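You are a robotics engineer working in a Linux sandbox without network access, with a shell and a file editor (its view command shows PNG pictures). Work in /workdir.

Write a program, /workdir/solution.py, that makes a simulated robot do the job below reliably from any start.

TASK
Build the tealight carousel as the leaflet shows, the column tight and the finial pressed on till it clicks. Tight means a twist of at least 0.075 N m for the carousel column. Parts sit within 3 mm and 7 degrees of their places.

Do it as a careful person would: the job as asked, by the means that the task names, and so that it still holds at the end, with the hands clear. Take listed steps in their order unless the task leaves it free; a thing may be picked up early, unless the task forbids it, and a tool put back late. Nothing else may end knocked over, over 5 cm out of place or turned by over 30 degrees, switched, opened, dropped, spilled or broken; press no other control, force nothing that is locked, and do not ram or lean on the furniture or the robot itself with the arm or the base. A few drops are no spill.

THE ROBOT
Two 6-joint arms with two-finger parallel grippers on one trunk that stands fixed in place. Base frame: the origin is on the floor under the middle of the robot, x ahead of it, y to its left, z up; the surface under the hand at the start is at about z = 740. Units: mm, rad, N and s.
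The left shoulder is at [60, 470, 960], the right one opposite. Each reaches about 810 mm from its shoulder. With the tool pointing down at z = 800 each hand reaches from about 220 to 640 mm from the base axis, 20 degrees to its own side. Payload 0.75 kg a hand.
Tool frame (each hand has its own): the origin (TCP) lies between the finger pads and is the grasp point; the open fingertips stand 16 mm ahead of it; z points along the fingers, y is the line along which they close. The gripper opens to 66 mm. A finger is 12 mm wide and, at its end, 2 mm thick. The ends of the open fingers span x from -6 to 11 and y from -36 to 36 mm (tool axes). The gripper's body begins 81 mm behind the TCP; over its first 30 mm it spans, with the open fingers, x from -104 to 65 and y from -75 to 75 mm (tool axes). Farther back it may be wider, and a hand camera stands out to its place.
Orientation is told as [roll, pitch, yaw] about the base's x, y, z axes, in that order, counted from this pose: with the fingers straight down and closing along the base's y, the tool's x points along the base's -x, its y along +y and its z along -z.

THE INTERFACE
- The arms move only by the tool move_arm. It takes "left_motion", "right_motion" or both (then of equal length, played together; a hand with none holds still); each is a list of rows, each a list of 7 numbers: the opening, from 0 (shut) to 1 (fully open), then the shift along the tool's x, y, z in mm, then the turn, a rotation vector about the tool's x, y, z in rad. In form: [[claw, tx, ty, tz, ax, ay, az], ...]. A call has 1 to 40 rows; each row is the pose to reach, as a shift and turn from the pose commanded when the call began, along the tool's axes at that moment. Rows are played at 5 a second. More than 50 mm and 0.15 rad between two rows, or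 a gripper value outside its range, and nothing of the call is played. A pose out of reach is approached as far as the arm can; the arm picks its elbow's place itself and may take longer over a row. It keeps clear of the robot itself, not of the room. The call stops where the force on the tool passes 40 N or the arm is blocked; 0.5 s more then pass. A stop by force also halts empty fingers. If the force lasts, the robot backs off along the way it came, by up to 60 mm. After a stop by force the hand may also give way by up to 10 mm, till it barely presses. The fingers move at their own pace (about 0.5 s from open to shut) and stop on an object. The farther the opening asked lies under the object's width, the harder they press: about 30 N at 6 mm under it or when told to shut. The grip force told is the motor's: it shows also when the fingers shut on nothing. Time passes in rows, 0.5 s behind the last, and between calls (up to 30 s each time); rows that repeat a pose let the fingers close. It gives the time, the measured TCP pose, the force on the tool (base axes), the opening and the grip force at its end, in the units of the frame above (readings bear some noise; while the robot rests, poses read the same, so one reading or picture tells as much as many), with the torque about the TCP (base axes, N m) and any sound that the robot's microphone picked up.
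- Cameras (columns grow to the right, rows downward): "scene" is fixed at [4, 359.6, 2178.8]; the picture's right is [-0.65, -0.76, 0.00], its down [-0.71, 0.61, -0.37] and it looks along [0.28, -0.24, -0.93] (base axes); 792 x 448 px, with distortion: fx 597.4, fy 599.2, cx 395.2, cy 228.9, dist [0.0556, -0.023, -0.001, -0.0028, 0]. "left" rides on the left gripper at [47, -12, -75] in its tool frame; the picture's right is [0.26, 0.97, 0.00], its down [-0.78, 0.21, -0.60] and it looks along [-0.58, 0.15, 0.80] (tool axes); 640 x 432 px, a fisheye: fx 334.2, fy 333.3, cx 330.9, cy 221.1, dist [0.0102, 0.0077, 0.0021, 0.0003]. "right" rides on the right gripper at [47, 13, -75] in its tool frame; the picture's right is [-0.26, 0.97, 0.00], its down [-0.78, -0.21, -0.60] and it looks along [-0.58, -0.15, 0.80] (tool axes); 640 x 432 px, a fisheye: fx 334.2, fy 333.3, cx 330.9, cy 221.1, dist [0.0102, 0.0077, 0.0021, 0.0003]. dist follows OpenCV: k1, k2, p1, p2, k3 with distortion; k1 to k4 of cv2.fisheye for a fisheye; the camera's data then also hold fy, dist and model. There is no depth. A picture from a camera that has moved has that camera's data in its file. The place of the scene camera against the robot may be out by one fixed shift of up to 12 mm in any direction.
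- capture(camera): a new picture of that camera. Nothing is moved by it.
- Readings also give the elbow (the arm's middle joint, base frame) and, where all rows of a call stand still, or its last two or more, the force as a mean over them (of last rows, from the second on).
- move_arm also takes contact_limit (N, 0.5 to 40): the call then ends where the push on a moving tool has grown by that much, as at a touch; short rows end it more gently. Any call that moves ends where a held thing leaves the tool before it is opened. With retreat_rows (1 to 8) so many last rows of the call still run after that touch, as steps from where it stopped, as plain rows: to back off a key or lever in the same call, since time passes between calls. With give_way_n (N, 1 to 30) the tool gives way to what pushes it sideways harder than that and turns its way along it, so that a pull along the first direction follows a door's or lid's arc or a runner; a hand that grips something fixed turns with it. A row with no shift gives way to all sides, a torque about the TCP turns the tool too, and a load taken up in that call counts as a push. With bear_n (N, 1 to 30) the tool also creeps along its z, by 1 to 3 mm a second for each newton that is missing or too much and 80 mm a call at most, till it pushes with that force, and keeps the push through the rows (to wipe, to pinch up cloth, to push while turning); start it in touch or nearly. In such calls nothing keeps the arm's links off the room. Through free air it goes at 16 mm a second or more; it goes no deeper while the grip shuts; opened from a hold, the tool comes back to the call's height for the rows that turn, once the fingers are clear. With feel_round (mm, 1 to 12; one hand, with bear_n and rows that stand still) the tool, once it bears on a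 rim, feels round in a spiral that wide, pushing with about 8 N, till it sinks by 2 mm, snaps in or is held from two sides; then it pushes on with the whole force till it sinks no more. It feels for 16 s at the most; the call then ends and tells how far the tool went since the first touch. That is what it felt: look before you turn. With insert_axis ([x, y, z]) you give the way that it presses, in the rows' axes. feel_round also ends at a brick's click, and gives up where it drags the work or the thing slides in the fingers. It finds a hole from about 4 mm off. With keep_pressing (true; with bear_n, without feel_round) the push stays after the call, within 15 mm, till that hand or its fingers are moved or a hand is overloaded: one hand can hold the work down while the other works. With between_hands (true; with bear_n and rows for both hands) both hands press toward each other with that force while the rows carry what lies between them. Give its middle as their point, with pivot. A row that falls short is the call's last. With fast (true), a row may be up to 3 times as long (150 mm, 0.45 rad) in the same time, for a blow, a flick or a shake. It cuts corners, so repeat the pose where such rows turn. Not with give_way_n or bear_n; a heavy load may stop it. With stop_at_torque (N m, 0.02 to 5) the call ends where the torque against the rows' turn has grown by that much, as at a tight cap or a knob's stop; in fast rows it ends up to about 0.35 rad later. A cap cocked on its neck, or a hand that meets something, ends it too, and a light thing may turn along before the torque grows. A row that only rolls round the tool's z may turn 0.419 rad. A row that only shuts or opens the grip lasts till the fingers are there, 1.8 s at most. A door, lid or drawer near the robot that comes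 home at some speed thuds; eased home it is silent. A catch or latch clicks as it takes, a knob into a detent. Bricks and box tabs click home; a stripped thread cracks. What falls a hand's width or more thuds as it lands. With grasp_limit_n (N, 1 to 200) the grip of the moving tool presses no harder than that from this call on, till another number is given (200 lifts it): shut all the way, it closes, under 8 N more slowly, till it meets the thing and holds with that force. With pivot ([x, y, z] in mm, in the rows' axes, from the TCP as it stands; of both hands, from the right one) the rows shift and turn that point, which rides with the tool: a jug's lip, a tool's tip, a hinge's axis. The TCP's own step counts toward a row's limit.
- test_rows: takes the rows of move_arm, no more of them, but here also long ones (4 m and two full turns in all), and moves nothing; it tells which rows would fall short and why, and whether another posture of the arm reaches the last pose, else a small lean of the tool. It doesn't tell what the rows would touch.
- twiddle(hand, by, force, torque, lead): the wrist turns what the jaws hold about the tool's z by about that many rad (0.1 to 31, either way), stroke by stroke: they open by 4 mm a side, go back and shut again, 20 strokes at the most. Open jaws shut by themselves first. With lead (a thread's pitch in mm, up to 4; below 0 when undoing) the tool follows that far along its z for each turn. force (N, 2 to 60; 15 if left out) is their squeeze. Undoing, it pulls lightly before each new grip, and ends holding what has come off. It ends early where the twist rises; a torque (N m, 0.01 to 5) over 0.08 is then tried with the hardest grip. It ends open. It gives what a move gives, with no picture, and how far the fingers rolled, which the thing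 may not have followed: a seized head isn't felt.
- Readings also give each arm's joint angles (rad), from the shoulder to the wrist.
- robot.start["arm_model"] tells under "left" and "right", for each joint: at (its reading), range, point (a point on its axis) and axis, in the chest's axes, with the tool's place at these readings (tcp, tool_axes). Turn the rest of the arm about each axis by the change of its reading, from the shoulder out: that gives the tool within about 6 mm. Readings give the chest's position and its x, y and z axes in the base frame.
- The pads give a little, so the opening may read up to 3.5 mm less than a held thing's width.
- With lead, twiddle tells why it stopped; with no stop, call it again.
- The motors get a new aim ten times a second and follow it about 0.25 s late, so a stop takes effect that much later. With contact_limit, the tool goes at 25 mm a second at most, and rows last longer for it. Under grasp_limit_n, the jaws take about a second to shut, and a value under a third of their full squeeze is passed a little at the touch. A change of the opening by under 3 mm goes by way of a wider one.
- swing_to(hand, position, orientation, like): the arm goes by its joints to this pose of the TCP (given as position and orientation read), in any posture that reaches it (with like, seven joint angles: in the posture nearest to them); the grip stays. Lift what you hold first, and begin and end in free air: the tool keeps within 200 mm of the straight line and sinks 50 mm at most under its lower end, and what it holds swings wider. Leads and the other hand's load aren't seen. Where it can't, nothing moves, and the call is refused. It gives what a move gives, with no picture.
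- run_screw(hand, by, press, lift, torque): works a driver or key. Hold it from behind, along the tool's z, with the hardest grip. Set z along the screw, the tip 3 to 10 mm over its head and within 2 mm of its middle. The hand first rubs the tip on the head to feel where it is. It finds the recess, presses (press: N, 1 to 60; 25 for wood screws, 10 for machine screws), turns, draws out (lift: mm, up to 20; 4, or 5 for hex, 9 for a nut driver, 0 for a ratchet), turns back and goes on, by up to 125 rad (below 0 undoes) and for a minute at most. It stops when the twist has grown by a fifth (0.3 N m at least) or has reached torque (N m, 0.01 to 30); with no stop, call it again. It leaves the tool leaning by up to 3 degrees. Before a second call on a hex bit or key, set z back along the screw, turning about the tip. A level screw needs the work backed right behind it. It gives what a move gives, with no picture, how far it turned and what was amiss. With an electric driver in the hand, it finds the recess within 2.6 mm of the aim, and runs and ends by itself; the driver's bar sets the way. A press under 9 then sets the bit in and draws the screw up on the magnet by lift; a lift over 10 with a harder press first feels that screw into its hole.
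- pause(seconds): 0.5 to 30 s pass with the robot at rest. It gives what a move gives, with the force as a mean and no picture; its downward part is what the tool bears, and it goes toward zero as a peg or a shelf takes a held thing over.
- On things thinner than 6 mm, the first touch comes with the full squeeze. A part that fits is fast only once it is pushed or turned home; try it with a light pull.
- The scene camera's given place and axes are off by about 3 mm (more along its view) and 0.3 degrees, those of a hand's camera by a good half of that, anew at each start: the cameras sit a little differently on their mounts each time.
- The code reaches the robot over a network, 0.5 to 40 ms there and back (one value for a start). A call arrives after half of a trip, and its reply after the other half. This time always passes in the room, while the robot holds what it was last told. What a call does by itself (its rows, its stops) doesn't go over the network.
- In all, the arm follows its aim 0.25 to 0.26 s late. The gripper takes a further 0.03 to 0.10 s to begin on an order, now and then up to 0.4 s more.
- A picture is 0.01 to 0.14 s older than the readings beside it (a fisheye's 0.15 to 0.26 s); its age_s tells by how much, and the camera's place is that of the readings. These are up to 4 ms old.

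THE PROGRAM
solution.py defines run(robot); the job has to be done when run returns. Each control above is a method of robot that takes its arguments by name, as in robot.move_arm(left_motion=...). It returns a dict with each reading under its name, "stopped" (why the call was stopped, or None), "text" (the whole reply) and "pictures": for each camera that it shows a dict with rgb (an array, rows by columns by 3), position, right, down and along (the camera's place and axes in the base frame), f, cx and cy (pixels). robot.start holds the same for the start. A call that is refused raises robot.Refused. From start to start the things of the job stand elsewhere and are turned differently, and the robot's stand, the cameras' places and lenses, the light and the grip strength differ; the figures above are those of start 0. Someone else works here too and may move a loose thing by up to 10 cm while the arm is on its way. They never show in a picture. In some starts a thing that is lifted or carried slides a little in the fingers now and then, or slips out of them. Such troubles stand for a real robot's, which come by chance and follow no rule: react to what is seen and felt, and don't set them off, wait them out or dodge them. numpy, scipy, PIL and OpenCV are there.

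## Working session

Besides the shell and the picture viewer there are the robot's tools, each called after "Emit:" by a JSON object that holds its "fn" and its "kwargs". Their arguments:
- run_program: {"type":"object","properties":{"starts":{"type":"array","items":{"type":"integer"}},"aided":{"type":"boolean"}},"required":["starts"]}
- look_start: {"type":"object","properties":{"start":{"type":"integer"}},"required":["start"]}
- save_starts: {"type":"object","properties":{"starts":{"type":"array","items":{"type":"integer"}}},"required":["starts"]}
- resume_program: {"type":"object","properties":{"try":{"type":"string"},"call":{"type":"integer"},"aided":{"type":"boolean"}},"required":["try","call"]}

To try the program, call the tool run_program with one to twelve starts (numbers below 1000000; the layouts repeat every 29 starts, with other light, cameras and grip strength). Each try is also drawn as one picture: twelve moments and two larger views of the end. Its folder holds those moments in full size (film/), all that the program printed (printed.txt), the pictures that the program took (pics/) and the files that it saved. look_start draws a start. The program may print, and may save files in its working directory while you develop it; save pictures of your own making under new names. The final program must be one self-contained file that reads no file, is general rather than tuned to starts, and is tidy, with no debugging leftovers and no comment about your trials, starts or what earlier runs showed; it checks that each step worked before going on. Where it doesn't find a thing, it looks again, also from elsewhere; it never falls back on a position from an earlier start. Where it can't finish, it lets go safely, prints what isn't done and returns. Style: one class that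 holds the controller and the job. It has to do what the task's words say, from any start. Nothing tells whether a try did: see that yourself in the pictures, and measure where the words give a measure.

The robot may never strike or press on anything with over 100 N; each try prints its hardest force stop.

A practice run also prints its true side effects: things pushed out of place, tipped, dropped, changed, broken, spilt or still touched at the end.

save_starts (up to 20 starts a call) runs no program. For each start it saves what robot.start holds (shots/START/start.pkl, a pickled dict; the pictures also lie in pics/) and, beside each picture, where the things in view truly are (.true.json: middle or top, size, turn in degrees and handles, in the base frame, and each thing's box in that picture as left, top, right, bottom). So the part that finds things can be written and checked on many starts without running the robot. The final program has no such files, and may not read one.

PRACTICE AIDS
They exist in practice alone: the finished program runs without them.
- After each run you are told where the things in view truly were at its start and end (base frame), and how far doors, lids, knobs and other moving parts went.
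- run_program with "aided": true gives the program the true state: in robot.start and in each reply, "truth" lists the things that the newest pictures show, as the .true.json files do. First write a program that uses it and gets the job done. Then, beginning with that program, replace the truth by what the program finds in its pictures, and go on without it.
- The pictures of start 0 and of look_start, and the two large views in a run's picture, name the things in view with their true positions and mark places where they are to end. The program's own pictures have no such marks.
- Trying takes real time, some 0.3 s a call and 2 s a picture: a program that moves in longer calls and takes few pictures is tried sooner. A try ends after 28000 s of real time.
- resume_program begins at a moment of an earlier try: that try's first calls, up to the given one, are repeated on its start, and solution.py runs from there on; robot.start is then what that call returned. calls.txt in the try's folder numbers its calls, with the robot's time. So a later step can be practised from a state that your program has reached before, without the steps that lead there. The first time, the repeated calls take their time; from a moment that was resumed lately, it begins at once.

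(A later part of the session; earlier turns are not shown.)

View /workdir/v/a.png

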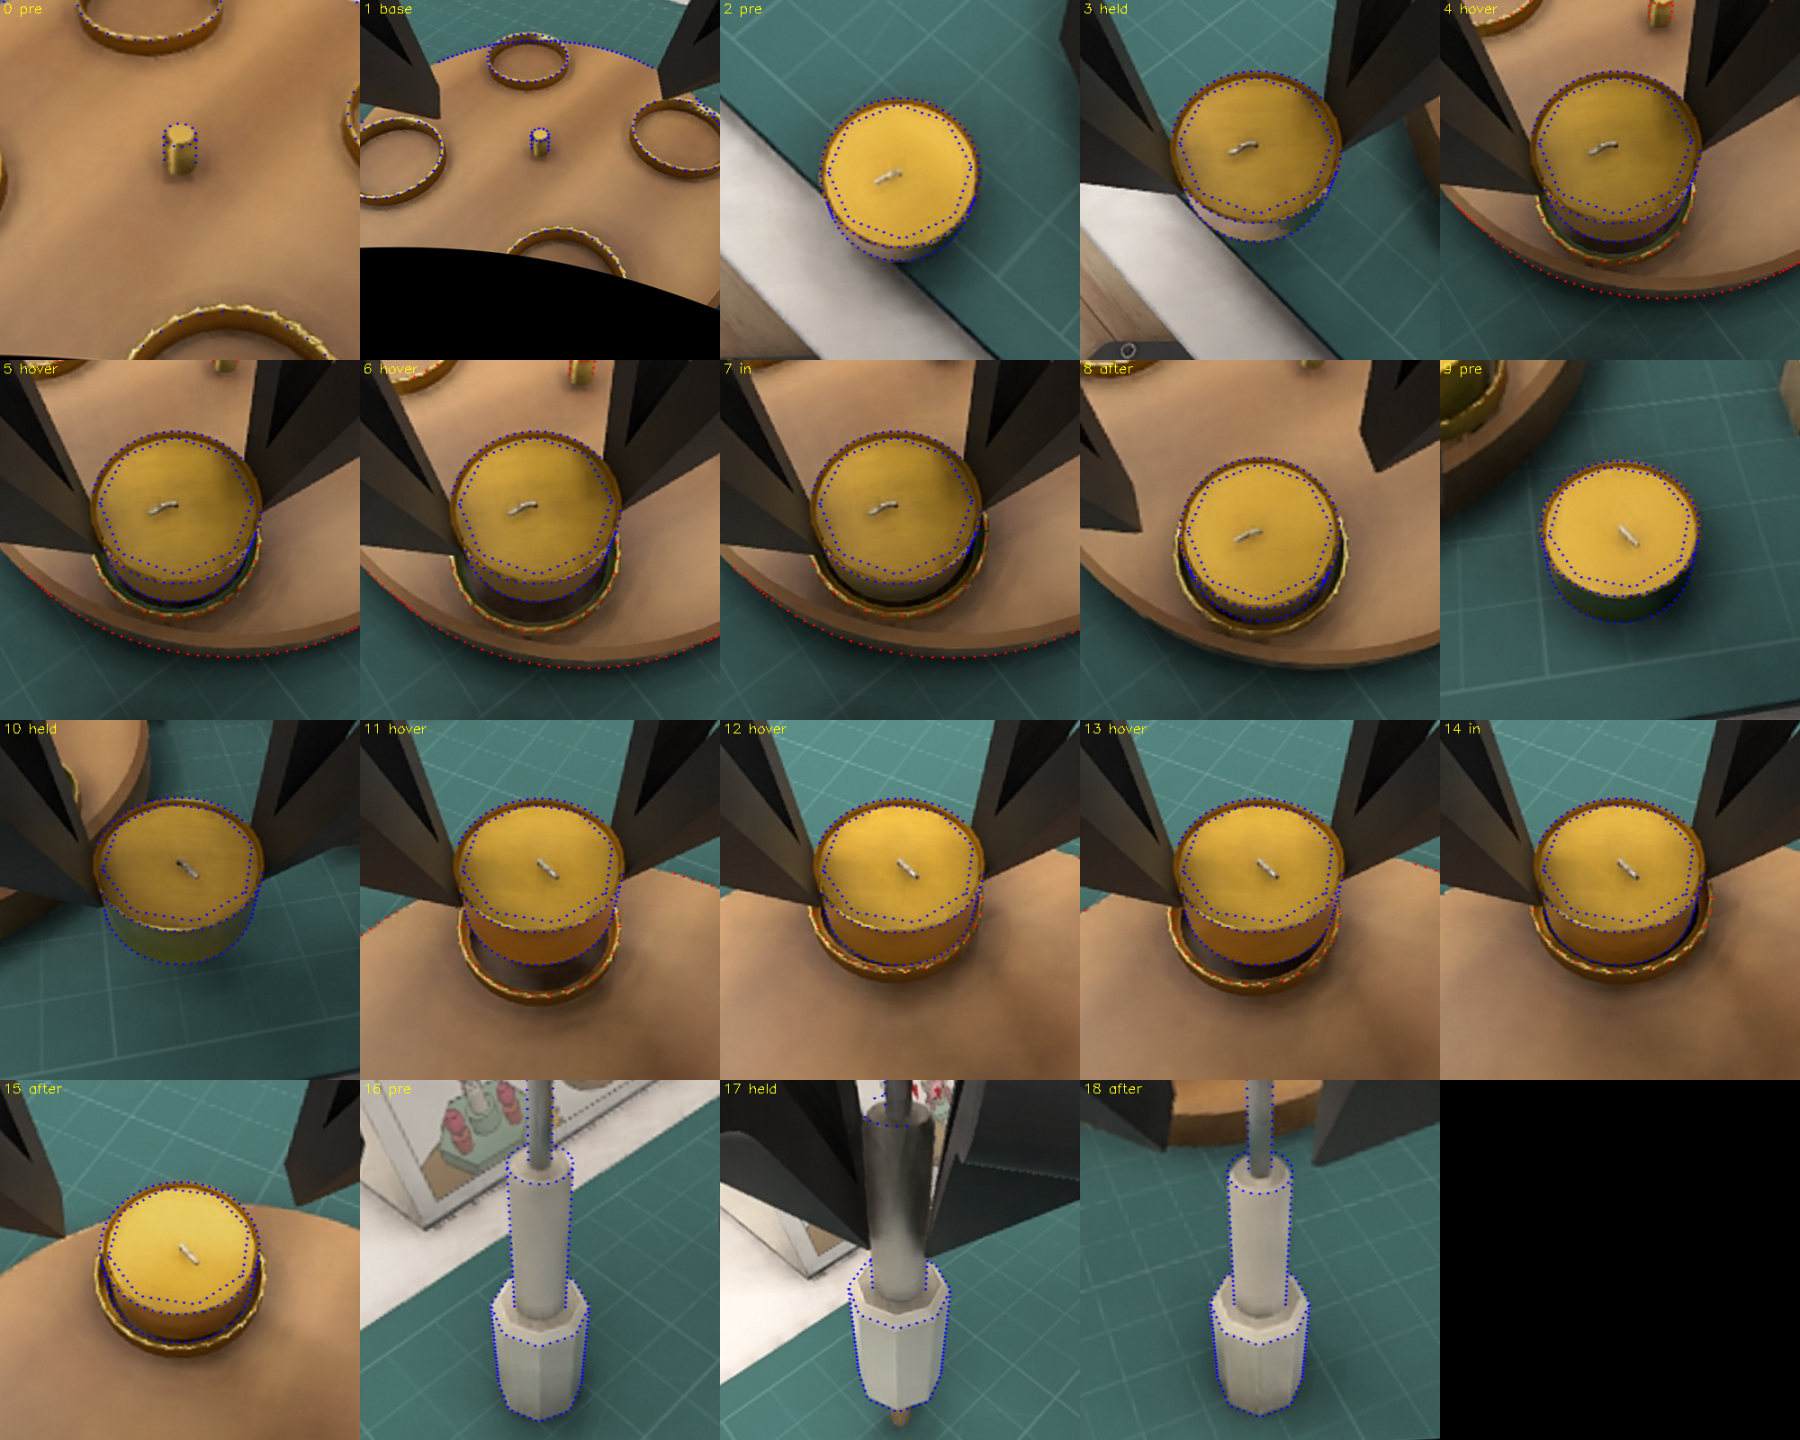

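```bash
cd /workdir; ls; wc -l src/*.py *.py
```

```text
__pycache__
an1.py
an2.py
an3.py
an4.py
an5.py
an6.py
an7.py
an7b.py
an8.py
build.sh
cal.pkl
dev.py
exp.py
grid.py
kin.py
mont.py
om.py
pics
plot.py
runs
shots
shp.py
sol.py
solution.py
src
start0
t1.py
t2.py
v
views0.pkl
vp.pkl
vw.py
   316 src/a_head.py
   165 src/b1_shapes.py
    53 src/b2_parts.py
    30 src/b3_sight.py
   106 src/b4_reach.py
   194 src/c_ctrl.py
   146 src/d_plan.py
    18 an1.py
    24 an2.py
    11 an3.py
    18 an4.py
    32 an5.py
     7 an6.py
    24 an7.py
    24 an7b.py
    22 an8.py
    24 dev.py
    67 exp.py
    56 grid.py
    73 kin.py
    19 mont.py
     5 om.py
    17 plot.py
    37 shp.py
  1010 sol.py
    19 solution.py
     8 t1.py
    29 t2.py
    39 vw.py
  2593 total
```

```bash
cd /workdir; cat src/a_head.py src/b1_shapes.py
```

```text
"""Builds the tealight carousel of the leaflet.

All places are in mm in a frame that is parallel to the robot's base frame and
pinned to the cutting mat, whose printed grid tells each hand camera where it
truly is. Poses are 4 x 4 matrices.
"""
from types import SimpleNamespace as Record

import cv2
import numpy as np
from scipy.spatial import ConvexHull, cKDTree
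from scipy.spatial.transform import Rotation

cv2.setNumThreads(1)

# ------------------------------------------------------------------ the robot
HANDS = ('left', 'right')
SIDE = {'left': 1, 'right': -1}
OTHER = {'left': 'right', 'right': 'left'}
SHOULDER = {h: np.array([60.0, 470.0 * SIDE[h], 960.0]) for h in HANDS}
UPPER_ARM = np.array([60.0, 0.0, 300.0])
FOREARM = 300.0
HAND_LENGTH = 199.7
JOINT_LOW = np.array([-3.05, -1.81, 0.03, -3.05, -1.83, -3.05])
JOINT_HIGH = np.array([3.05, 1.22, 3.10, 3.05, 2.19, 3.05])
FULL_OPENING = 66.0
DOWN = np.diag([-1.0, 1.0, -1.0])
UP = np.array([0.0, 0.0, 1.0])
# How far a joint rests from its aim, in rad: a fixed part and a part per N m of weight.
SAG = np.array([[0, -1.2, -4.2, 0, 0.5, 0], [0, -2.67, -1.8, -14.8, -9.5, 0]]) / 1000
STICTION = np.array([[4.0, 0.5, 7.5, 1.8, 2.0, 5.5], [0, 1.75, 0, 0, 0, 0]]) / 1000
# Spread of the unknowns that take an arm's readings to its camera's true pose: joint
# zeros, joint play, bending, the shoulder's shift and tilt, the camera's shift and turn.
ARM_SPREAD = np.r_[.02, .015, .015, .06, .06, .07, [.0012] * 6, .0003, .002, .004, .004,
                   10, 10, 4, .008, .008, [1.0] * 3, [.004] * 3]
PLAY = slice(6, 12)

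# ------------------------------------------------------------------- the room
TABLE_Z = 740.0
MAT_Z = 748.0
MAT_HALF = np.array([174.0, 390.0])
GRID = 20.0


class Trouble(Exception):
    """A step that did not work."""


# ------------------------------------------------------------------- geometry
def unit(v):
    v = np.asarray(v, float)
    return v / (np.linalg.norm(v, axis=-1, keepdims=True) + 1e-12)


def rot_x(a):
    c, s = np.cos(a), np.sin(a)
    return np.array([[1, 0, 0], [0, c, -s], [0, s, c]])


def rot_y(a):
    c, s = np.cos(a), np.sin(a)
    return np.array([[c, 0, s], [0, 1, 0], [-s, 0, c]])


def rot_z(a):
    c, s = np.cos(a), np.sin(a)
    return np.array([[c, -s, 0], [s, c, 0], [0, 0, 1]])


def turn_by(vector):
    return cv2.Rodrigues(np.asarray(vector, float))[0]


def turn_of(matrix):
    return Rotation.from_matrix(matrix).as_rotvec()


def frame(rotation=np.eye(3), place=(0, 0, 0)):
    pose = np.eye(4)
    pose[:3, :3], pose[:3, 3] = rotation, place
    return pose


def shift(x=0.0, y=0.0, z=0.0):
    return frame(place=(x, y, z))


def inverse(pose):
    return frame(pose[:3, :3].T, -pose[:3, :3].T @ pose[:3, 3])


def carry(pose, points):
    return np.asarray(points, float) @ pose[:3, :3].T + pose[:3, 3]


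def difference(pose, origin):
    """The shift and turn, in the axes of the room, that take origin to pose."""
    return np.r_[pose[:3, 3] - origin[:3, 3], turn_of(pose[:3, :3] @ origin[:3, :3].T)]


def nudged(pose, step):
    return frame(turn_by(step[3:]) @ pose[:3, :3], pose[:3, 3] + step[:3])


def wrap(value, period=2 * np.pi):
    return (value + period / 2) % period - period / 2


def axes_from(right, down, along):
    u, _, vt = np.linalg.svd(np.array([right, down, along], float).T)
    return u @ vt


MOUNT = {h: frame(axes_from([.256 * s, .9667, 0], [-.7762, .2056 * s, -.5962],
                            [-.5763, .1527 * s, .8028]), [47.1, -12.55 * s, -75.7 + .5 * s])
         for h, s in SIDE.items()}


def arm_chain(hand, q):
    """The tool's pose, and a point on each joint's axis and that axis, at joint angles q."""
    waist = rot_z(q[0])
    upper = waist @ rot_y(q[1])
    fore = upper @ rot_y(q[2])
    rolled = fore @ rot_z(q[3])
    tool = rolled @ rot_y(q[4]) @ rot_z(q[5])
    shoulder = SHOULDER[hand]
    elbow = shoulder + upper @ UPPER_ARM
    wrist = elbow + fore[:, 2] * FOREARM
    return (frame(tool, wrist + tool[:, 2] * HAND_LENGTH),
            np.array([shoulder, shoulder, elbow, elbow, wrist, wrist]),
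            np.array([UP, upper[:, 1], fore[:, 1], fore[:, 2], rolled[:, 1], tool[:, 2]]))


def arm_pose(hand, q):
    return arm_chain(hand, q)[0]


def arm_joints(hand, pose, near=None):
    """Joint angles for a tool pose, None out of reach; the wrist is bent as in near."""
    wrist = pose[:3, 3] - pose[:3, 2] * HAND_LENGTH - SHOULDER[hand]
    upper, crank = np.linalg.norm(UPPER_ARM), np.arctan2(UPPER_ARM[0], UPPER_ARM[2])
    cosine = (wrist @ wrist - upper ** 2 - FOREARM ** 2) / (2 * upper * FOREARM)
    if abs(cosine) > 1:
        return None
    bend = np.arccos(cosine)
    waist = np.arctan2(wrist[1], wrist[0])
    lift = (np.arctan2(np.hypot(wrist[0], wrist[1]), wrist[2]) - crank
            - np.arctan2(FOREARM * np.sin(bend), upper + FOREARM * cosine))
    m = (rot_z(waist) @ rot_y(lift + bend + crank)).T @ pose[:3, :3]
    options = [np.array([waist, lift, bend + crank, np.arctan2(s * m[1, 2], s * m[0, 2]),
                         s * np.arccos(np.clip(m[2, 2], -1, 1)),
                         np.arctan2(s * m[2, 1], -s * m[2, 0])]) for s in (1, -1)]
    if near is None:
        return options[0]
    best = min(options, key=lambda q: abs(wrap(q[3] - near[3])))
    return near + wrap(best - near)


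def weight_torques(hand, q):
    """Roughly what the arm's own weight asks of each joint, in N m."""
    tool, points, axes = arm_chain(hand, q)
    centres = np.array([(points[0] + points[2]) / 2, (points[2] + points[4]) / 2,
                        points[4] + 80 * tool[:3, 2]])
    mass = np.array([[.8, .6, .9]] * 2 + [[0, .6, .9]] * 2 + [[0, 0, .9], [0, 0, 0]])
    lever = mass @ centres - mass.sum(1)[:, None] * points
    return (lever[:, 0] * axes[:, 1] - lever[:, 1] * axes[:, 0]) * 9.81e-3


def camera_pose(hand, q, errors):
    """Where a hand's camera truly is at the joint readings q, given the arm's errors."""
    bent = q + errors[:6] + errors[PLAY]
    bent[1:5] += errors[12:16] * weight_torques(hand, q)[1:5]
    pose = arm_pose(hand, bent) @ shift(*errors[21:24]) @ MOUNT[hand]
    tilt = turn_by([errors[19], errors[20], 0])
    return frame(tilt @ pose[:3, :3] @ turn_by(errors[24:27]),
                 SHOULDER[hand] + errors[16:19] + tilt @ (pose[:3, 3] - SHOULDER[hand]))


# -------------------------------------------------------------------- cameras
def project(view, points):
    """Pixels of points of the room."""
    local = (np.asarray(points, float) - view.pose[:3, 3]) @ view.pose[:3, :3]
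    x, y, z, k = local[..., 0], local[..., 1], local[..., 2], view.dist
    if view.fisheye:
        radius = np.hypot(x, y) + 1e-9
        angle = np.arctan2(radius, z)
        square = angle * angle
        scale = angle * (1 + square * (k[0] + square * (k[1] + square * (k[2] + square * k[3]))))
        flat = np.stack([x, y], -1) * (scale / radius)[..., None]
    else:
        x, y = x / z, y / z
        square = x * x + y * y
        scale = 1 + square * (k[0] + square * (k[1] + square * k[4]))
        flat = np.stack([x * scale + 2 * k[2] * x * y + k[3] * (square + 2 * x * x),
                         y * scale + 2 * k[3] * x * y + k[2] * (square + 2 * y * y)], -1)
    return flat * view.focal + view.centre


def camera_rays(view, pixels):
    """Unit rays through pixels, in the camera's axes."""
    flat, k = (np.asarray(pixels, float) - view.centre) / view.focal, view.dist
    if not view.fisheye:
        flat = cv2.undistortPoints(flat.reshape(-1, 1, 2), np.eye(3), k).reshape(flat.shape)
        return unit(np.concatenate([flat, np.ones_like(flat[..., :1])], -1))
    angle = seen = np.linalg.norm(flat, axis=-1, keepdims=True) + 1e-9
    for _ in range(4):
        square = angle * angle
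        angle = seen / (1 + square * (k[0] + square * (k[1] + square * (k[2] + square * k[3]))))
    return np.concatenate([flat * np.sin(angle) / seen, np.cos(angle)], -1)


def on_level(view, pixels, z):
    """Where the rays through pixels meet the height z."""
    rays = camera_rays(view, pixels) @ view.pose[:3, :3].T
    return view.pose[:3, 3] + rays * (z - view.pose[2, 3]) / np.minimum(rays[..., 2:], -1e-3)


def make_view(picture):
    red, green, blue = cv2.split(picture['rgb'].astype(np.float32))
    tones = cv2.merge([.7 * (red + green + blue) / 3, red - green, .7 * ((red + green) / 2 - blue)])
    return Record(rgb=picture['rgb'], tones=tones, screens=[],
                  dist=np.array(picture['dist'], float),
                  fisheye=picture['model'] == 'fisheye',
                  focal=np.array([picture['f'], picture['fy']]),
                  centre=np.array([picture['cx'], picture['cy']]),
                  pose=frame(axes_from(picture['right'], picture['down'], picture['along']),
                             picture['position']))


def mat_pixels(rgb):
    red, green, blue = cv2.split(cv2.GaussianBlur(rgb.astype(np.float32), (0, 0), 1.0))
    return ((green > red * 1.12 + 2) & (blue > red * 1.1 + 1) & (green > blue * .85)
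            & (blue > green * .8) & (green > 25))


def grid_points(view):
    """Pixels on the mat's printed lines, with each line's normal and strength."""
    mask = cv2.morphologyEx(mat_pixels(view.rgb).astype(np.uint8), cv2.MORPH_CLOSE, np.ones((3, 3)))
    mask = cv2.erode(mask, np.ones((9, 9))) > 0
    if mask.sum() < 2000:
        return np.zeros((0, 2)), np.zeros((0, 2)), np.zeros(0)
    light = cv2.GaussianBlur(np.log(view.rgb.sum(2, dtype=np.float32) + 20), (0, 0), 1.3)
    dx, dy = cv2.Sobel(light, -1, 1, 0, ksize=1) / 2, cv2.Sobel(light, -1, 0, 1, ksize=1) / 2
    xx, yy = cv2.Sobel(light, -1, 2, 0, ksize=1), cv2.Sobel(light, -1, 0, 2, ksize=1)
    xy = cv2.Sobel(dx, -1, 0, 1, ksize=1) / 2
    ridge = np.maximum(np.hypot((xx - yy) / 2, xy) - (xx + yy) / 2, 0)
    angle = .5 * np.arctan2(cv2.GaussianBlur(-2 * xy * ridge, (0, 0), 1.5),
                            cv2.GaussianBlur((yy - xx) * ridge, (0, 0), 1.5))
    nx, ny = np.cos(angle), np.sin(angle)
    curve = xx * nx * nx + 2 * xy * nx * ny + yy * ny * ny
    offset = -(dx * nx + dy * ny) / np.minimum(curve, -1e-6)
    noise = np.median(np.abs(xx + yy)[mask]) + 1e-5
    keep = (mask & (curve < -max(2 * noise, .002))
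            & (np.abs(offset * nx) <= .5) & (np.abs(offset * ny) <= .5))
    rows, columns = np.nonzero(keep)
    normals = np.c_[nx[keep], ny[keep]]
    return np.c_[columns, rows] + normals * offset[keep][:, None], normals, -curve[keep] / noise


def pose_from_grid(view, mat, rough):
    """The camera's pose by the mat's grid, in the cell nearest to view.pose, with its
    covariance; None where too little of the grid shows. rough: view.pose may be far off."""
    pixels, normals, strength = grid_points(view)
    if len(pixels) < 250:
        return None
    rays = camera_rays(view, pixels)
    planes = unit(np.cross(rays, camera_rays(view, pixels + normals[:, ::-1] * [-1, 1])))
    rotation, place = view.pose[:3, :3], view.pose[:3, 3].copy()
    for scale in (.15, .12, .08, .05, .04, .03, .03) if rough else ():
        normal = planes @ rotation.T
        line = np.eye(3)[np.abs(normal[:, :2]).argmin(1)]
        miss, slope = (normal * line).sum(1), np.cross(normal, line)
        weighted = slope.T * np.minimum(strength, 8) / (1 + (miss / scale) ** 2) ** 2
        rotation = turn_by(-np.linalg.solve(weighted @ slope + 5 * np.eye(3), weighted @ miss)) @ rotation
    normal = np.abs(planes @ rotation.T)[:, :2]
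    keep = (normal.min(1) < .2) & (rays @ rotation[2] < -.3)
    if keep.sum() < 250:
        return None
    rays, across = rays[keep], normal[keep].argmax(1)
    index = np.arange(len(rays))
    ray = rays @ rotation.T
    heights = place[2] - MAT_Z + (np.arange(-20, 20, .5) if rough else np.arange(-3, 3.1, .5))
    waves = np.exp(2j * np.pi / GRID * np.outer(heights, ray[index, across] / -ray[:, 2]))
    sums = waves @ (np.eye(2)[across] * (np.minimum(strength[keep], 8) * ray[:, 2] ** 2)[:, None])
    best = np.abs(sums).sum(1).argmax()
    place += np.r_[wrap(mat - np.angle(sums[best]) * GRID / (2 * np.pi) - place[:2], GRID),
                   MAT_Z + heights[best] - place[2]]
    for scale in (6, 4, 3, 2, 1.5, 1, .7, .7):
        ray = rays @ rotation.T
        reach = ray * ((MAT_Z - place[2]) / ray[:, 2:])
        gradient = np.eye(3)[across]
        gradient[:, 2] = -ray[index, across] / ray[:, 2]
        per_mm = view.focal[0] / np.linalg.norm(reach, axis=1) / np.linalg.norm(gradient, axis=1)
        miss = wrap((place + reach)[index, across] - mat[across], GRID) * per_mm
        slope = np.c_[gradient, np.cross(reach, gradient)] * per_mm[:, None]
        weighted = slope.T / (1 + (miss / scale) ** 2) ** 2
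        information = weighted @ slope + np.diag([1e-3] * 3 + [10] * 3)
        step = -np.linalg.solve(information, weighted @ miss)
        place, rotation = place + step[:3], turn_by(step[3:]) @ rotation
    if np.mean(np.abs(miss) < .7) < .7:
        return None
    place[:2] = view.pose[:2, 3] + wrap(place[:2] - view.pose[:2, 3], GRID)
    return frame(rotation, place), np.linalg.inv(information)


def cell_from_outline(view, mat):
    """The whole cells by which view.pose has to move for the mat's outline to fit the picture."""
    teal = cv2.erode(mat_pixels(view.rgb).astype(np.uint8), np.ones((3, 3)))[::3, ::3] > 0
    rgb = view.rgb[::3, ::3].astype(float)
    white = (rgb.min(2) > 1.3 * np.median(rgb[teal][:, 1])) & (rgb.min(2) > .8 * rgb.max(2))
    inner, outer = (on_level(view, np.argwhere(m)[:, ::-1] * 3, MAT_Z)[:, :2] - mat
                    for m in (teal, white))
    steps = GRID * np.array([(i, j) for i in range(-2, 3) for j in range(-2, 3)])
    wrong = [(np.abs(inner + s) > MAT_HALF).any(1).sum() + (np.abs(outer + s) < MAT_HALF).all(1).sum()
             + .5 * np.linalg.norm(s) for s in steps]
    return steps[np.argmin(wrong)]


# --------------------------------------------------------------------- shapes
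def ring(radius, z, sides, phase=0.0, centre=(0, 0)):
    angles = phase + np.arange(sides) * 2 * np.pi / sides
    return np.c_[centre[0] + radius * np.cos(angles), centre[1] + radius * np.sin(angles), np.full(sides, z)]


def lathe(profile, sides=24, phase=0.0, centre=(0, 0)):
    """The corners of a turned body, from pairs of radius and height."""
    return np.vstack([ring(r, z, sides, phase, centre) for r, z in profile])


def box(xs, ys, zs):
    return np.array([(x, y, z) for x in xs for y in ys for z in zs], float)


def make_shape(solids, rims=(), spacing=2.0):
    """A thing made of convex solids, each its corners and its colour, and of the rims of
    holes in its upper faces. Holds points along its edges and over its skin."""
    planes, edges, skin = [], [], []
    for number, (corners, colour) in enumerate(solids):
        hull = ConvexHull(corners)
        planes.append(np.unique(hull.equations.round(5), axis=0))
        for face, neighbours in enumerate(hull.neighbors):
            a, b, c = corners[hull.simplices[face]]
            normal = hull.equations[face, :3]
            for other in neighbours[neighbours > face]:
                if normal @ hull.equations[other, :3] < .9999:
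                    ends = corners[np.intersect1d(hull.simplices[face], hull.simplices[other])]
                    edges.append((*ends, normal, hull.equations[other, :3], number))
            skin.append((a, b, c, normal, [number, colour, np.linalg.norm(np.cross(b - a, c - a)) / 2]))
    for rim in rims:
        edges += [(a, b, UP, UP, -1) for a, b in zip(rim, np.roll(rim, -1, 0))]
    start, end, first, second, owner = map(np.array, zip(*edges))
    counts = np.maximum(np.round(np.linalg.norm(end - start, axis=1) / spacing), 1).astype(int)
    edge = np.repeat(np.arange(len(counts)), counts)
    share = np.concatenate([(np.arange(n) + .5) / n for n in counts])[:, None]
    shape = Record(planes=planes, corners=np.vstack([c for c, _ in solids]),
                   points=start[edge] + (end - start)[edge] * share, along=unit(end - start)[edge],
                   first=first[edge], second=second[edge], owner=owner[edge])
    shape.sharp = ((shape.first * shape.second).sum(1) < .6) | (shape.owner < 0)
    a, b, c, normal, facts = map(np.array, zip(*skin))
    area = np.cumsum(facts[:, 2])
    count = int(min(area[-1] / 4, 1500))
    face = np.searchsorted(area, (np.arange(count) + .5) * area[-1] / count)
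    u, v = (np.arange(count)[:, None] * [.7548777, .5698403] % 1).T[:, :, None]
    u, v = np.where(u + v > 1, 1 - u, u), np.where(u + v > 1, 1 - v, v)
    points = a[face] + (b - a)[face] * u + (c - a)[face] * v
    outside = depth_inside(shape, points + .2 * normal[face]) < 0
    shape.skin, shape.normals = points[outside], normal[face][outside]
    shape.colours = facts[face, 1][outside].astype(int)
    shape.hull = np.vstack([shape.points[shape.sharp], shape.skin[::2]])
    shape.middle = (shape.corners.min(0) + shape.corners.max(0)) / 2
    shape.radius = np.linalg.norm(shape.corners - shape.middle, axis=1).max()
    return shape


def depth_inside(shape, points):
    """How deep points, in the shape's own frame, lie in it; below 0 outside."""
    return -np.min([(points @ p[:, :3].T + p[:, 3]).max(-1) for p in shape.planes], axis=0)


def hidden_by(shape, eye, points, margin=-.15):
    """Which points the shape, grown by margin, hides from the eye (all in its own frame)."""
    hidden = np.zeros(len(points), bool)
    for planes in shape.planes:
        at_eye = planes[:, :3] @ eye + planes[:, 3] - margin
        rate = (points - eye) @ planes[:, :3].T
        crossing = -at_eye / np.where(np.abs(rate) < 1e-9, 1e-9, rate)
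        enters = np.where(rate < 0, crossing, 0).max(1)
        hidden |= np.maximum(enters, 0) < np.where(rate >= 0, crossing, 1).min(1, initial=1)
    return hidden


def in_sight(view, points, screens=()):
    """Which points of the room the view shows, given screens: pairs of shape and pose."""
    pixels = project(view, points)
    eye = view.pose[:3, 3]
    shown = ((pixels > 4) & (pixels < np.array(view.rgb.shape[1::-1]) - 5)).all(1)
    shown &= (points - eye) @ view.pose[:3, 2] > 5
    for shape, pose in list(screens) + view.screens:
        back = inverse(pose)
        centre = carry(pose, shape.middle) - eye
        rays = points - eye
        share = np.clip(rays @ centre / (rays * rays).sum(1), 0, 1)
        near = shown & (np.linalg.norm(rays * share[:, None] - centre, axis=1) < shape.radius + 2)
        if near.any():
            shown[near] = ~hidden_by(shape, carry(back, eye), carry(back, points[near]), .7)
    return shown


def visible_edges(view, shape, pose, screens=()):
    """Indices of the shape's edge points that the view shows as outline or crease."""
    eye = carry(inverse(pose), view.pose[:3, 3])
    towards = eye - shape.points
    first, second = (towards * shape.first).sum(1) > 0, (towards * shape.second).sum(1) > 0
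    index = np.flatnonzero((first != second) | (first & shape.sharp))
    lifted = shape.points[index] + .3 * unit(shape.first[index] + shape.second[index])
    index = index[~hidden_by(shape, eye, lifted)]
    return index[in_sight(view, carry(pose, shape.points[index]), screens)]


def sample(image, pixels):
    flat = pixels.reshape(-1, pixels.shape[-2], 2).astype(np.float32)
    values = cv2.remap(image, flat[..., 0], flat[..., 1], cv2.INTER_LINEAR, borderMode=cv2.BORDER_REPLICATE)
    return values.reshape(pixels.shape[:-1] + image.shape[2:])


def edge_frames(view, points, along):
    """The pixels of points on edges, the edges' normals in the picture, and by how many
    pixels an edge moves along its normal for each mm that its point moves."""
    pixels = project(view, points + np.vstack([np.zeros(3), .1 * np.eye(3)])[:, None])
    moves = (pixels[1:] - pixels[0]) * 10
    normal = unit(np.einsum('ank,na->nk', moves, along))[:, ::-1] * [-1, 1]
    return pixels[0], normal, np.einsum('ank,nk->na', moves, normal)


def match_edges(view, points, along, reach):
    """Looks up to reach pixels to either side of model edges for edges in the picture. Gives
    how far off they lie, how clear they are, and how that offset grows as the points move."""
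    pixels, normal, slope = edge_frames(view, points, along)
    tangent = normal[:, ::-1] * [1, -1]
    steps = np.arange(-reach - 2, reach + 2.1, .5)
    across = pixels[:, None] + normal[:, None] * steps[:, None]
    colour = sum(sample(view.tones, across + tangent[:, None] * d) for d in (-1.2, 0, 1.2)) / 3
    change = np.linalg.norm(colour[:, 6:] + colour[:, 5:-1] - colour[:, 1:-5] - colour[:, :-6], axis=2) / 2
    offsets, inner = steps[4:-4], change[:, 1:-1]
    peaks = (inner >= change[:, :-2]) & (inner > change[:, 2:])
    best = (peaks * np.minimum(inner, 1.5 * np.sqrt(10 * inner)) * np.exp(-(offsets / reach) ** 2)).argmax(1)
    rows = np.arange(len(points))
    before, at, after = (change[rows, best + i] for i in range(3))
    fine = np.clip(.5 * (before - after) / np.minimum(before - 2 * at + after, -1e-6), -.5, .5)
    clarity = peaks[rows, best] * np.clip((at - 3) / 12, 0, 1)
    return offsets[best] + .5 * fine, clarity, slope


def fit_edges(sightings, shape, pose, spread, reaches=(6, 4, 3, 2, 2), screens=(), anchor=None):
    """Moves a pose till the shape's edges lie on those of the views. spread tells how far, in
    its own axes, it may shift and turn from anchor. Gives the pose, the share of the edges
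    that were found, and the number that were looked for."""
    anchor = pose if anchor is None else anchor
    axes = np.kron(np.eye(2), anchor[:3, :3])
    stiffness = axes @ np.diag(1 / np.square(spread)) @ axes.T
    agreement, total = 0.0, 0
    for reach in reaches:
        found = []
        for view in sightings:
            index = visible_edges(view, shape, pose, screens)
            if len(index):
                points = carry(pose, shape.points[index])
                offset, clarity, slope = match_edges(view, points, shape.along[index] @ pose[:3, :3].T, reach)
                found.append(np.c_[slope, np.cross(points - pose[:3, 3], slope), offset, clarity])
        if not found:
            return pose, 0.0, 0
        found = np.vstack(found)
        slopes, offset, clarity = found[:, :6], found[:, 6], found[:, 7]
        drift, step = difference(pose, anchor), np.zeros(6)
        for scale in (reach, reach / 2, reach / 3, reach / 3):
            weighted = slopes.T * clarity / (1 + ((offset - slopes @ step) / scale) ** 2) ** 2 * .5
            step = np.linalg.solve(weighted @ slopes + stiffness, weighted @ offset - stiffness @ drift)
        pose = nudged(pose, step)
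        total = len(offset)
        agreement = np.mean(np.minimum(2 * clarity, 1) * (np.abs(offset - slopes @ step) < 1))
    return pose, agreement, total
```

```bash
cd /workdir; cat src/b2_parts.py src/b3_sight.py src/b4_reach.py
```

```text
# ---------------------------------------------------------- the kit and the hand
ANY, WOOD, PINK, RED, YELLOW, MINT, WHITE, BRASS, TEAL, BLACK = range(10)
BASE_TOP, RING_TOP, STUD_TOP = 22.0, 27.0, 33.0
RINGS = ring(64, BASE_TOP, 4, np.pi / 4)
DECK_HOLES = ring(27, 12, 3)
HUB_HOLES = ring(19, 20, 6)
FOOT_TOP, SHAFT_TOP, PIN_TOP = 42.0, 90.0, 120.0


def prism(across_flats, height, sides):
    radius = across_flats / 2 / np.cos(np.pi / sides)
    return lathe([(radius, 0), (radius, height)], sides, np.pi / sides)


def square_hole(centre, yaw, side):
    return ring(side / 2 ** .5, centre[2], 4, yaw + np.pi / 4, centre)


BLADE = carry(frame(rot_x(.49), [0, 0, 7]), [(x, side * y, z) for side in (-1, 1) for z in (-.7, .7)
                                             for x, y in ((28, 8), (74, 25), (82, 22), (86, 10))])
SHAPES = {
    'base': make_shape(
        [(lathe([(90, 0), (90, 19), (87, BASE_TOP)], 48), WOOD), (lathe([(3.8, BASE_TOP), (3.8, 32.5)], 12), ANY)],
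        [ring(21.8, RING_TOP, 32, 0, centre) for centre in RINGS], 3),
    'tealight': make_shape([(lathe([(18.9, 0), (18.9, 15.5)], 32), ANY), (lathe([(17, 15), (17, 15.7)], 8), YELLOW)]),
    'column': make_shape([(prism(25, 41.3, 8), WHITE), (lathe([(7, 41), (7, SHAFT_TOP)]), WHITE),
                          (lathe([(2.45, SHAFT_TOP), (2.45, 118.6), (1.5, 119.6)], 12), ANY)]),
    'deck': make_shape([(prism(73.8, 12, 6), MINT), (lathe([(12.4, 12), (12.4, 26)]), MINT)],
                       [ring(3.5, 12, 12, 0, centre) for centre in DECK_HOLES] + [ring(7.6, 26, 16)]),
    'tulip': make_shape([(lathe([(2, 0), (2.95, 1), (2.95, 9)], 12), ANY), (lathe([(5.9, 9), (7.5, 20.8)]), RED),
                         (lathe([(1.7, 20.8), (1.7, 27)], 8), ANY),
                         (lathe([(6, 27), (7.5, 32), (5.2, 39)]), RED)], spacing=1.5),
    'hub': make_shape([(prism(53.9, 20, 6), WOOD)],
                      [square_hole(centre, k * np.pi / 3, 7.6) for k, centre in enumerate(HUB_HOLES)]
                      + [ring(4, 20, 16)]),
    'vane': make_shape([(box((-4.9, 41.8), (-3.35, 3.35), (0, 12.8)), WOOD),
                        (np.vstack([box((-3.4, 3.4), (-3.35, 3.35), (-12.8, 0)),
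                                    box((-2.6, 2.6), (-2.6, 2.6), (-13.9,))]), WOOD), (BLADE, PINK)]),
    'finial': make_shape([(lathe([(8.4, 0), (8.4, 21), (5.2, 25.7), (.8, 28.5)]), BRASS)], spacing=1.5),
    'vane rack': make_shape([(box((-10, 10), (-75, 75), (0, 18)), WOOD)]
                            + [(box((10, 41), (y - 3.5, y + 3.5), (0, 18)), WOOD) for y in (-60, 0, 60)], spacing=3),
    'tulip rack': make_shape([(box((-11, 11), (-64, 64), (0, 12)), WOOD)], spacing=3),
}

# The finger on the tool's +y side, as it is when the hand is shut.
FINGER = np.vstack([box((-1.5, 9), (0, 2.3), (16,)), box((-23, 18), (3, 20), (-26,)),
                    box((-33, 28), (3, 33), (-48,)), box((-27, 20), (3, 33), (-72,))])
# The stretches of its outline that its own camera sees against the room.
FINGER_OUTLINE = np.array([[(-.95, .04, 16), (-15.6, 3.96, -26)], [(8.83, 2.34, 16), (17.4, 19.8, -26)],
                           [(-.95, .04, 16), (8.83, .04, 16)]])
FINGERS = {side: make_shape([(FINGER * [1, side, 1], BLACK)]) for side in (1, -1)}


# ---------------------------------------------------------------------- sight
def mount_from_fingers(views, hand):
    """Where a camera truly sits on its hand, by the outline of the dark fingers in its views."""
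    share = ((np.arange(20) + .7) / 20.4)[:, None, None]
    stretch = FINGER_OUTLINE[:, 1] - FINGER_OUTLINE[:, 0]
    outline = (FINGER_OUTLINE[:, 0] + stretch * share).reshape(-1, 3)
    along = np.tile(unit(stretch), (len(share), 1))
    offset = np.zeros(3)
    for reach in (20, 15, 10, 6, 4, 3, 3):
        information, pull = np.eye(3) / 4, -offset / 4
        for view, side in ((view, side) for view in views for side in (1, -1)):
            camera = Record(**{**vars(view), 'pose': shift(*offset) @ MOUNT[hand]})
            points = (outline + [0, view.width / 2, 0]) * [1, side, 1]
            pixels, normal, slope = edge_frames(camera, points, along * [1, side, 1])
            inside = project(camera, [3, side * (view.width / 2 + 3), 5])
            outward = np.sign(((pixels - inside) * normal).sum(1))[:, None]
            steps = np.arange(-reach - 3, reach + 3.1, .5)
            light = 10 + sample(view.rgb.max(2).astype(np.float32),
                                pixels[:, None] + (normal * outward)[:, None] * steps[:, None])
            start = (np.log(light[:, 6:-2] / light[:, 2:-6]) / np.sqrt(light[:, 2:-6])).argmax(1)
            rise = np.take_along_axis(light, start[:, None] + np.arange(9), 1)
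            bright = np.clip((rise - rise[:, :1]) / (rise[:, 8:] - rise[:, :1] + 1e-3), 0, 1).sum(1)
            miss = steps[start + 8] - (bright - .5) / 2
            weighted = (-slope * outward).T * (np.clip(2 * np.log(rise[:, 8] / rise[:, 0]), 0, 1)
                                               / (1 + (2 * miss / reach) ** 2) ** 2)
            information, pull = information - weighted @ (slope * outward), pull + weighted @ miss
        offset = offset + np.linalg.solve(information, pull)
    return shift(*offset) @ MOUNT[hand]


# ------------------------------------------------------------- grasps and room
TIP = np.array([3.9, 0.0, 16.0])
HAND_BODY = {h: make_shape([
    (box((-32, 20), (-79, 79), (-102, -71)), BLACK),
    (np.vstack([box((34, 67), (-12.5 * s - 16, -12.5 * s + 16), (-98, -64)),
                box((15,), (-10, 10), (-125, -105))]), BLACK),
    (np.vstack([box((-104, -60), (-33, 33), (-83,)), box((-128, -40), (-33, 33), (-110, -147))]), BLACK),
    (box((-48, 26), (-40, 40), (-235, -100)), BLACK)], spacing=8) for h, s in SIDE.items()}
ARM_RADIUS = 45.0
APPROACH = 45.0
SHOULDER_STEP = np.eye(6)[1]
LEAFLET = np.array([(200 + .5 * z, y, TABLE_Z + z) for y in range(-320, 160, 12) for z in range(0, 265, 12)])


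def turns(count):
    return np.array([frame(rot_z(2 * np.pi * k / count)) for k in range(count)])


def hand_parts(hand, tool, width):
    """The shapes of a hand, each with its pose."""
    return ([(FINGERS[side], tool @ shift(y=side * width / 2)) for side in (1, -1)]
            + [(HAND_BODY[hand], tool)])


def finger_room(points, width):
    """How far points, in the tool's frame, keep from the fingers at this opening."""
    folded = np.c_[points[:, 0], np.abs(points[:, 1]) - width / 2, points[:, 2]]
    return -depth_inside(FINGERS[1], folded).max(initial=-99)


def hand_room(hand, tool, width, points):
    """How far the hand keeps from points of the room; its body has to keep 5 mm more."""
    local = carry(inverse(tool), points)
    local = local[(np.abs(local - [-30, 0, -110]) < [130, 110, 160]).all(1)]
    return min(finger_room(local[local[:, 2] > -80], width),
               -depth_inside(HAND_BODY[hand], local[local[:, 2] < -30]).max(initial=-99) - 5)


def pinches(kind, centre, closing, depth, width, downward=(0, 0, -1), tip=TIP, fitting=0.0, cost=0.0):
    """The grasps that close along one axis of a part, from all round that axis, with the
    fingertips reaching depth past centre. Those within the angle fitting of downward can
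    put the part in its place."""
    shape, found = SHAPES[kind], []
    for lean in np.radians(np.arange(-180, 180, 12)):
        y = unit(closing)
        z = turn_by(y * lean) @ unit(downward)
        rotation = np.c_[np.cross(y, z), y, z]
        pose = frame(rotation, centre + z * depth - rotation @ tip)
        local = carry(inverse(pose), shape.skin)
        if finger_room(local, width) > -.6 and depth_inside(HAND_BODY['left'], local).max() < -8:
            found.append(Record(pose=pose, width=width, lean=lean, fits=abs(lean) < fitting, cost=cost))
    return found


X, Y = np.eye(3)[:2]
BLADE_NORMAL = rot_x(.49) @ UP
# For each kind: its grasps, and the turns about its axis that give further ones.
GRASPS = {
    'base': (pinches('base', (0, 0, 30), Y, 4, 7.6, fitting=1.0), turns(24)),
    'tealight': (pinches('tealight', (0, 0, 12), Y, 4, 37.8, fitting=.9), turns(24)),
    'column': (pinches('column', (0, 0, 72), Y, 14, 14, tip=TIP * [0, 0, 1], fitting=.01)
               + pinches('column', (0, 0, 50), Y, 5, 14, cost=.5), turns(24)),
    'deck': (pinches('deck', (0, 0, 21), Y, 5, 24.8, fitting=.9), turns(24)),
    'tulip': (pinches('tulip', (0, 0, 21), Y, 5, 15, fitting=.9), turns(24)),
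    'hub': (pinches('hub', (0, 0, 13), X, 6, 53.9, fitting=.9), turns(6)),
    'finial': (pinches('finial', (0, 0, 18), Y, 3.5, 16.8, fitting=.9), turns(24)),
    'vane': (pinches('vane', (14, 0, 8), Y, 4.5, 6.7, fitting=.7)
             + pinches('vane', (14, 0, 8), -Y, 4.5, 6.7, cost=.5)
             + [grasp for side in (1, -1) for grasp in (
                 pinches('vane', (24, 0, 6.4), side * UP, 3, 12.8, Y)
                 + pinches('vane', (0, 0, -7), side * X, 3, 6.8, Y, cost=1.5)
                 + pinches('vane', (64, 0, 7), side * BLADE_NORMAL, 0, 1.4, X, cost=2))], turns(1)),
}


def near(points, pose, radius):
    return points[np.linalg.norm(points - pose[:3, 3], axis=1) < radius]


def tightness(room):
    """The cost of passing something with only that much room."""
    return 10 * np.exp(-room / 2.2) + np.exp(-room / 8) if room > .3 else np.inf


def postures(hand, poses, zeros):
    """Joint readings for many tool poses at once, given the errors of the joints' zeros, and
    how awkward each posture is; inf out of reach."""
    wrist = poses[:, :3, 3] - poses[:, :3, 2] * HAND_LENGTH - SHOULDER[hand]
    upper, crank = np.linalg.norm(UPPER_ARM), np.arctan2(UPPER_ARM[0], UPPER_ARM[2])
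    cosine = ((wrist * wrist).sum(1) - upper ** 2 - FOREARM ** 2) / (2 * upper * FOREARM)
    bend = np.arccos(np.clip(cosine, -1, 1))
    waist = np.arctan2(wrist[:, 1], wrist[:, 0])
    lift = (np.arctan2(np.hypot(wrist[:, 0], wrist[:, 1]), wrist[:, 2]) - crank
            - np.arctan2(FOREARM * np.sin(bend), upper + FOREARM * np.cos(bend)))
    m = Rotation.from_euler('ZY', np.c_[waist, lift + bend + crank]).inv().as_matrix() @ poses[:, :3, :3]
    q = np.c_[waist, lift, bend + crank, np.arctan2(m[:, 1, 2], m[:, 0, 2]),
              np.arccos(np.clip(m[:, 2, 2], -1, 1)), np.arctan2(m[:, 2, 1], -m[:, 2, 0])] - zeros
    slack = np.minimum(q - EASY_LOW, EASY_HIGH - q)
    awkward = 3 * np.exp(-np.maximum(slack, 0) / .15).sum(1) + .05 * q[:, 5] ** 2 + .15 * q[:, 3] ** 2
    return q, np.where(slack.min(1) > 0, awkward, np.inf)


EASY_LOW = np.array([-1.9, -1.4, .5, -2.4, .3, -2.8])
EASY_HIGH = np.array([1.9, 1.17, 2.8, 2.4, 2.1, 2.8])
```

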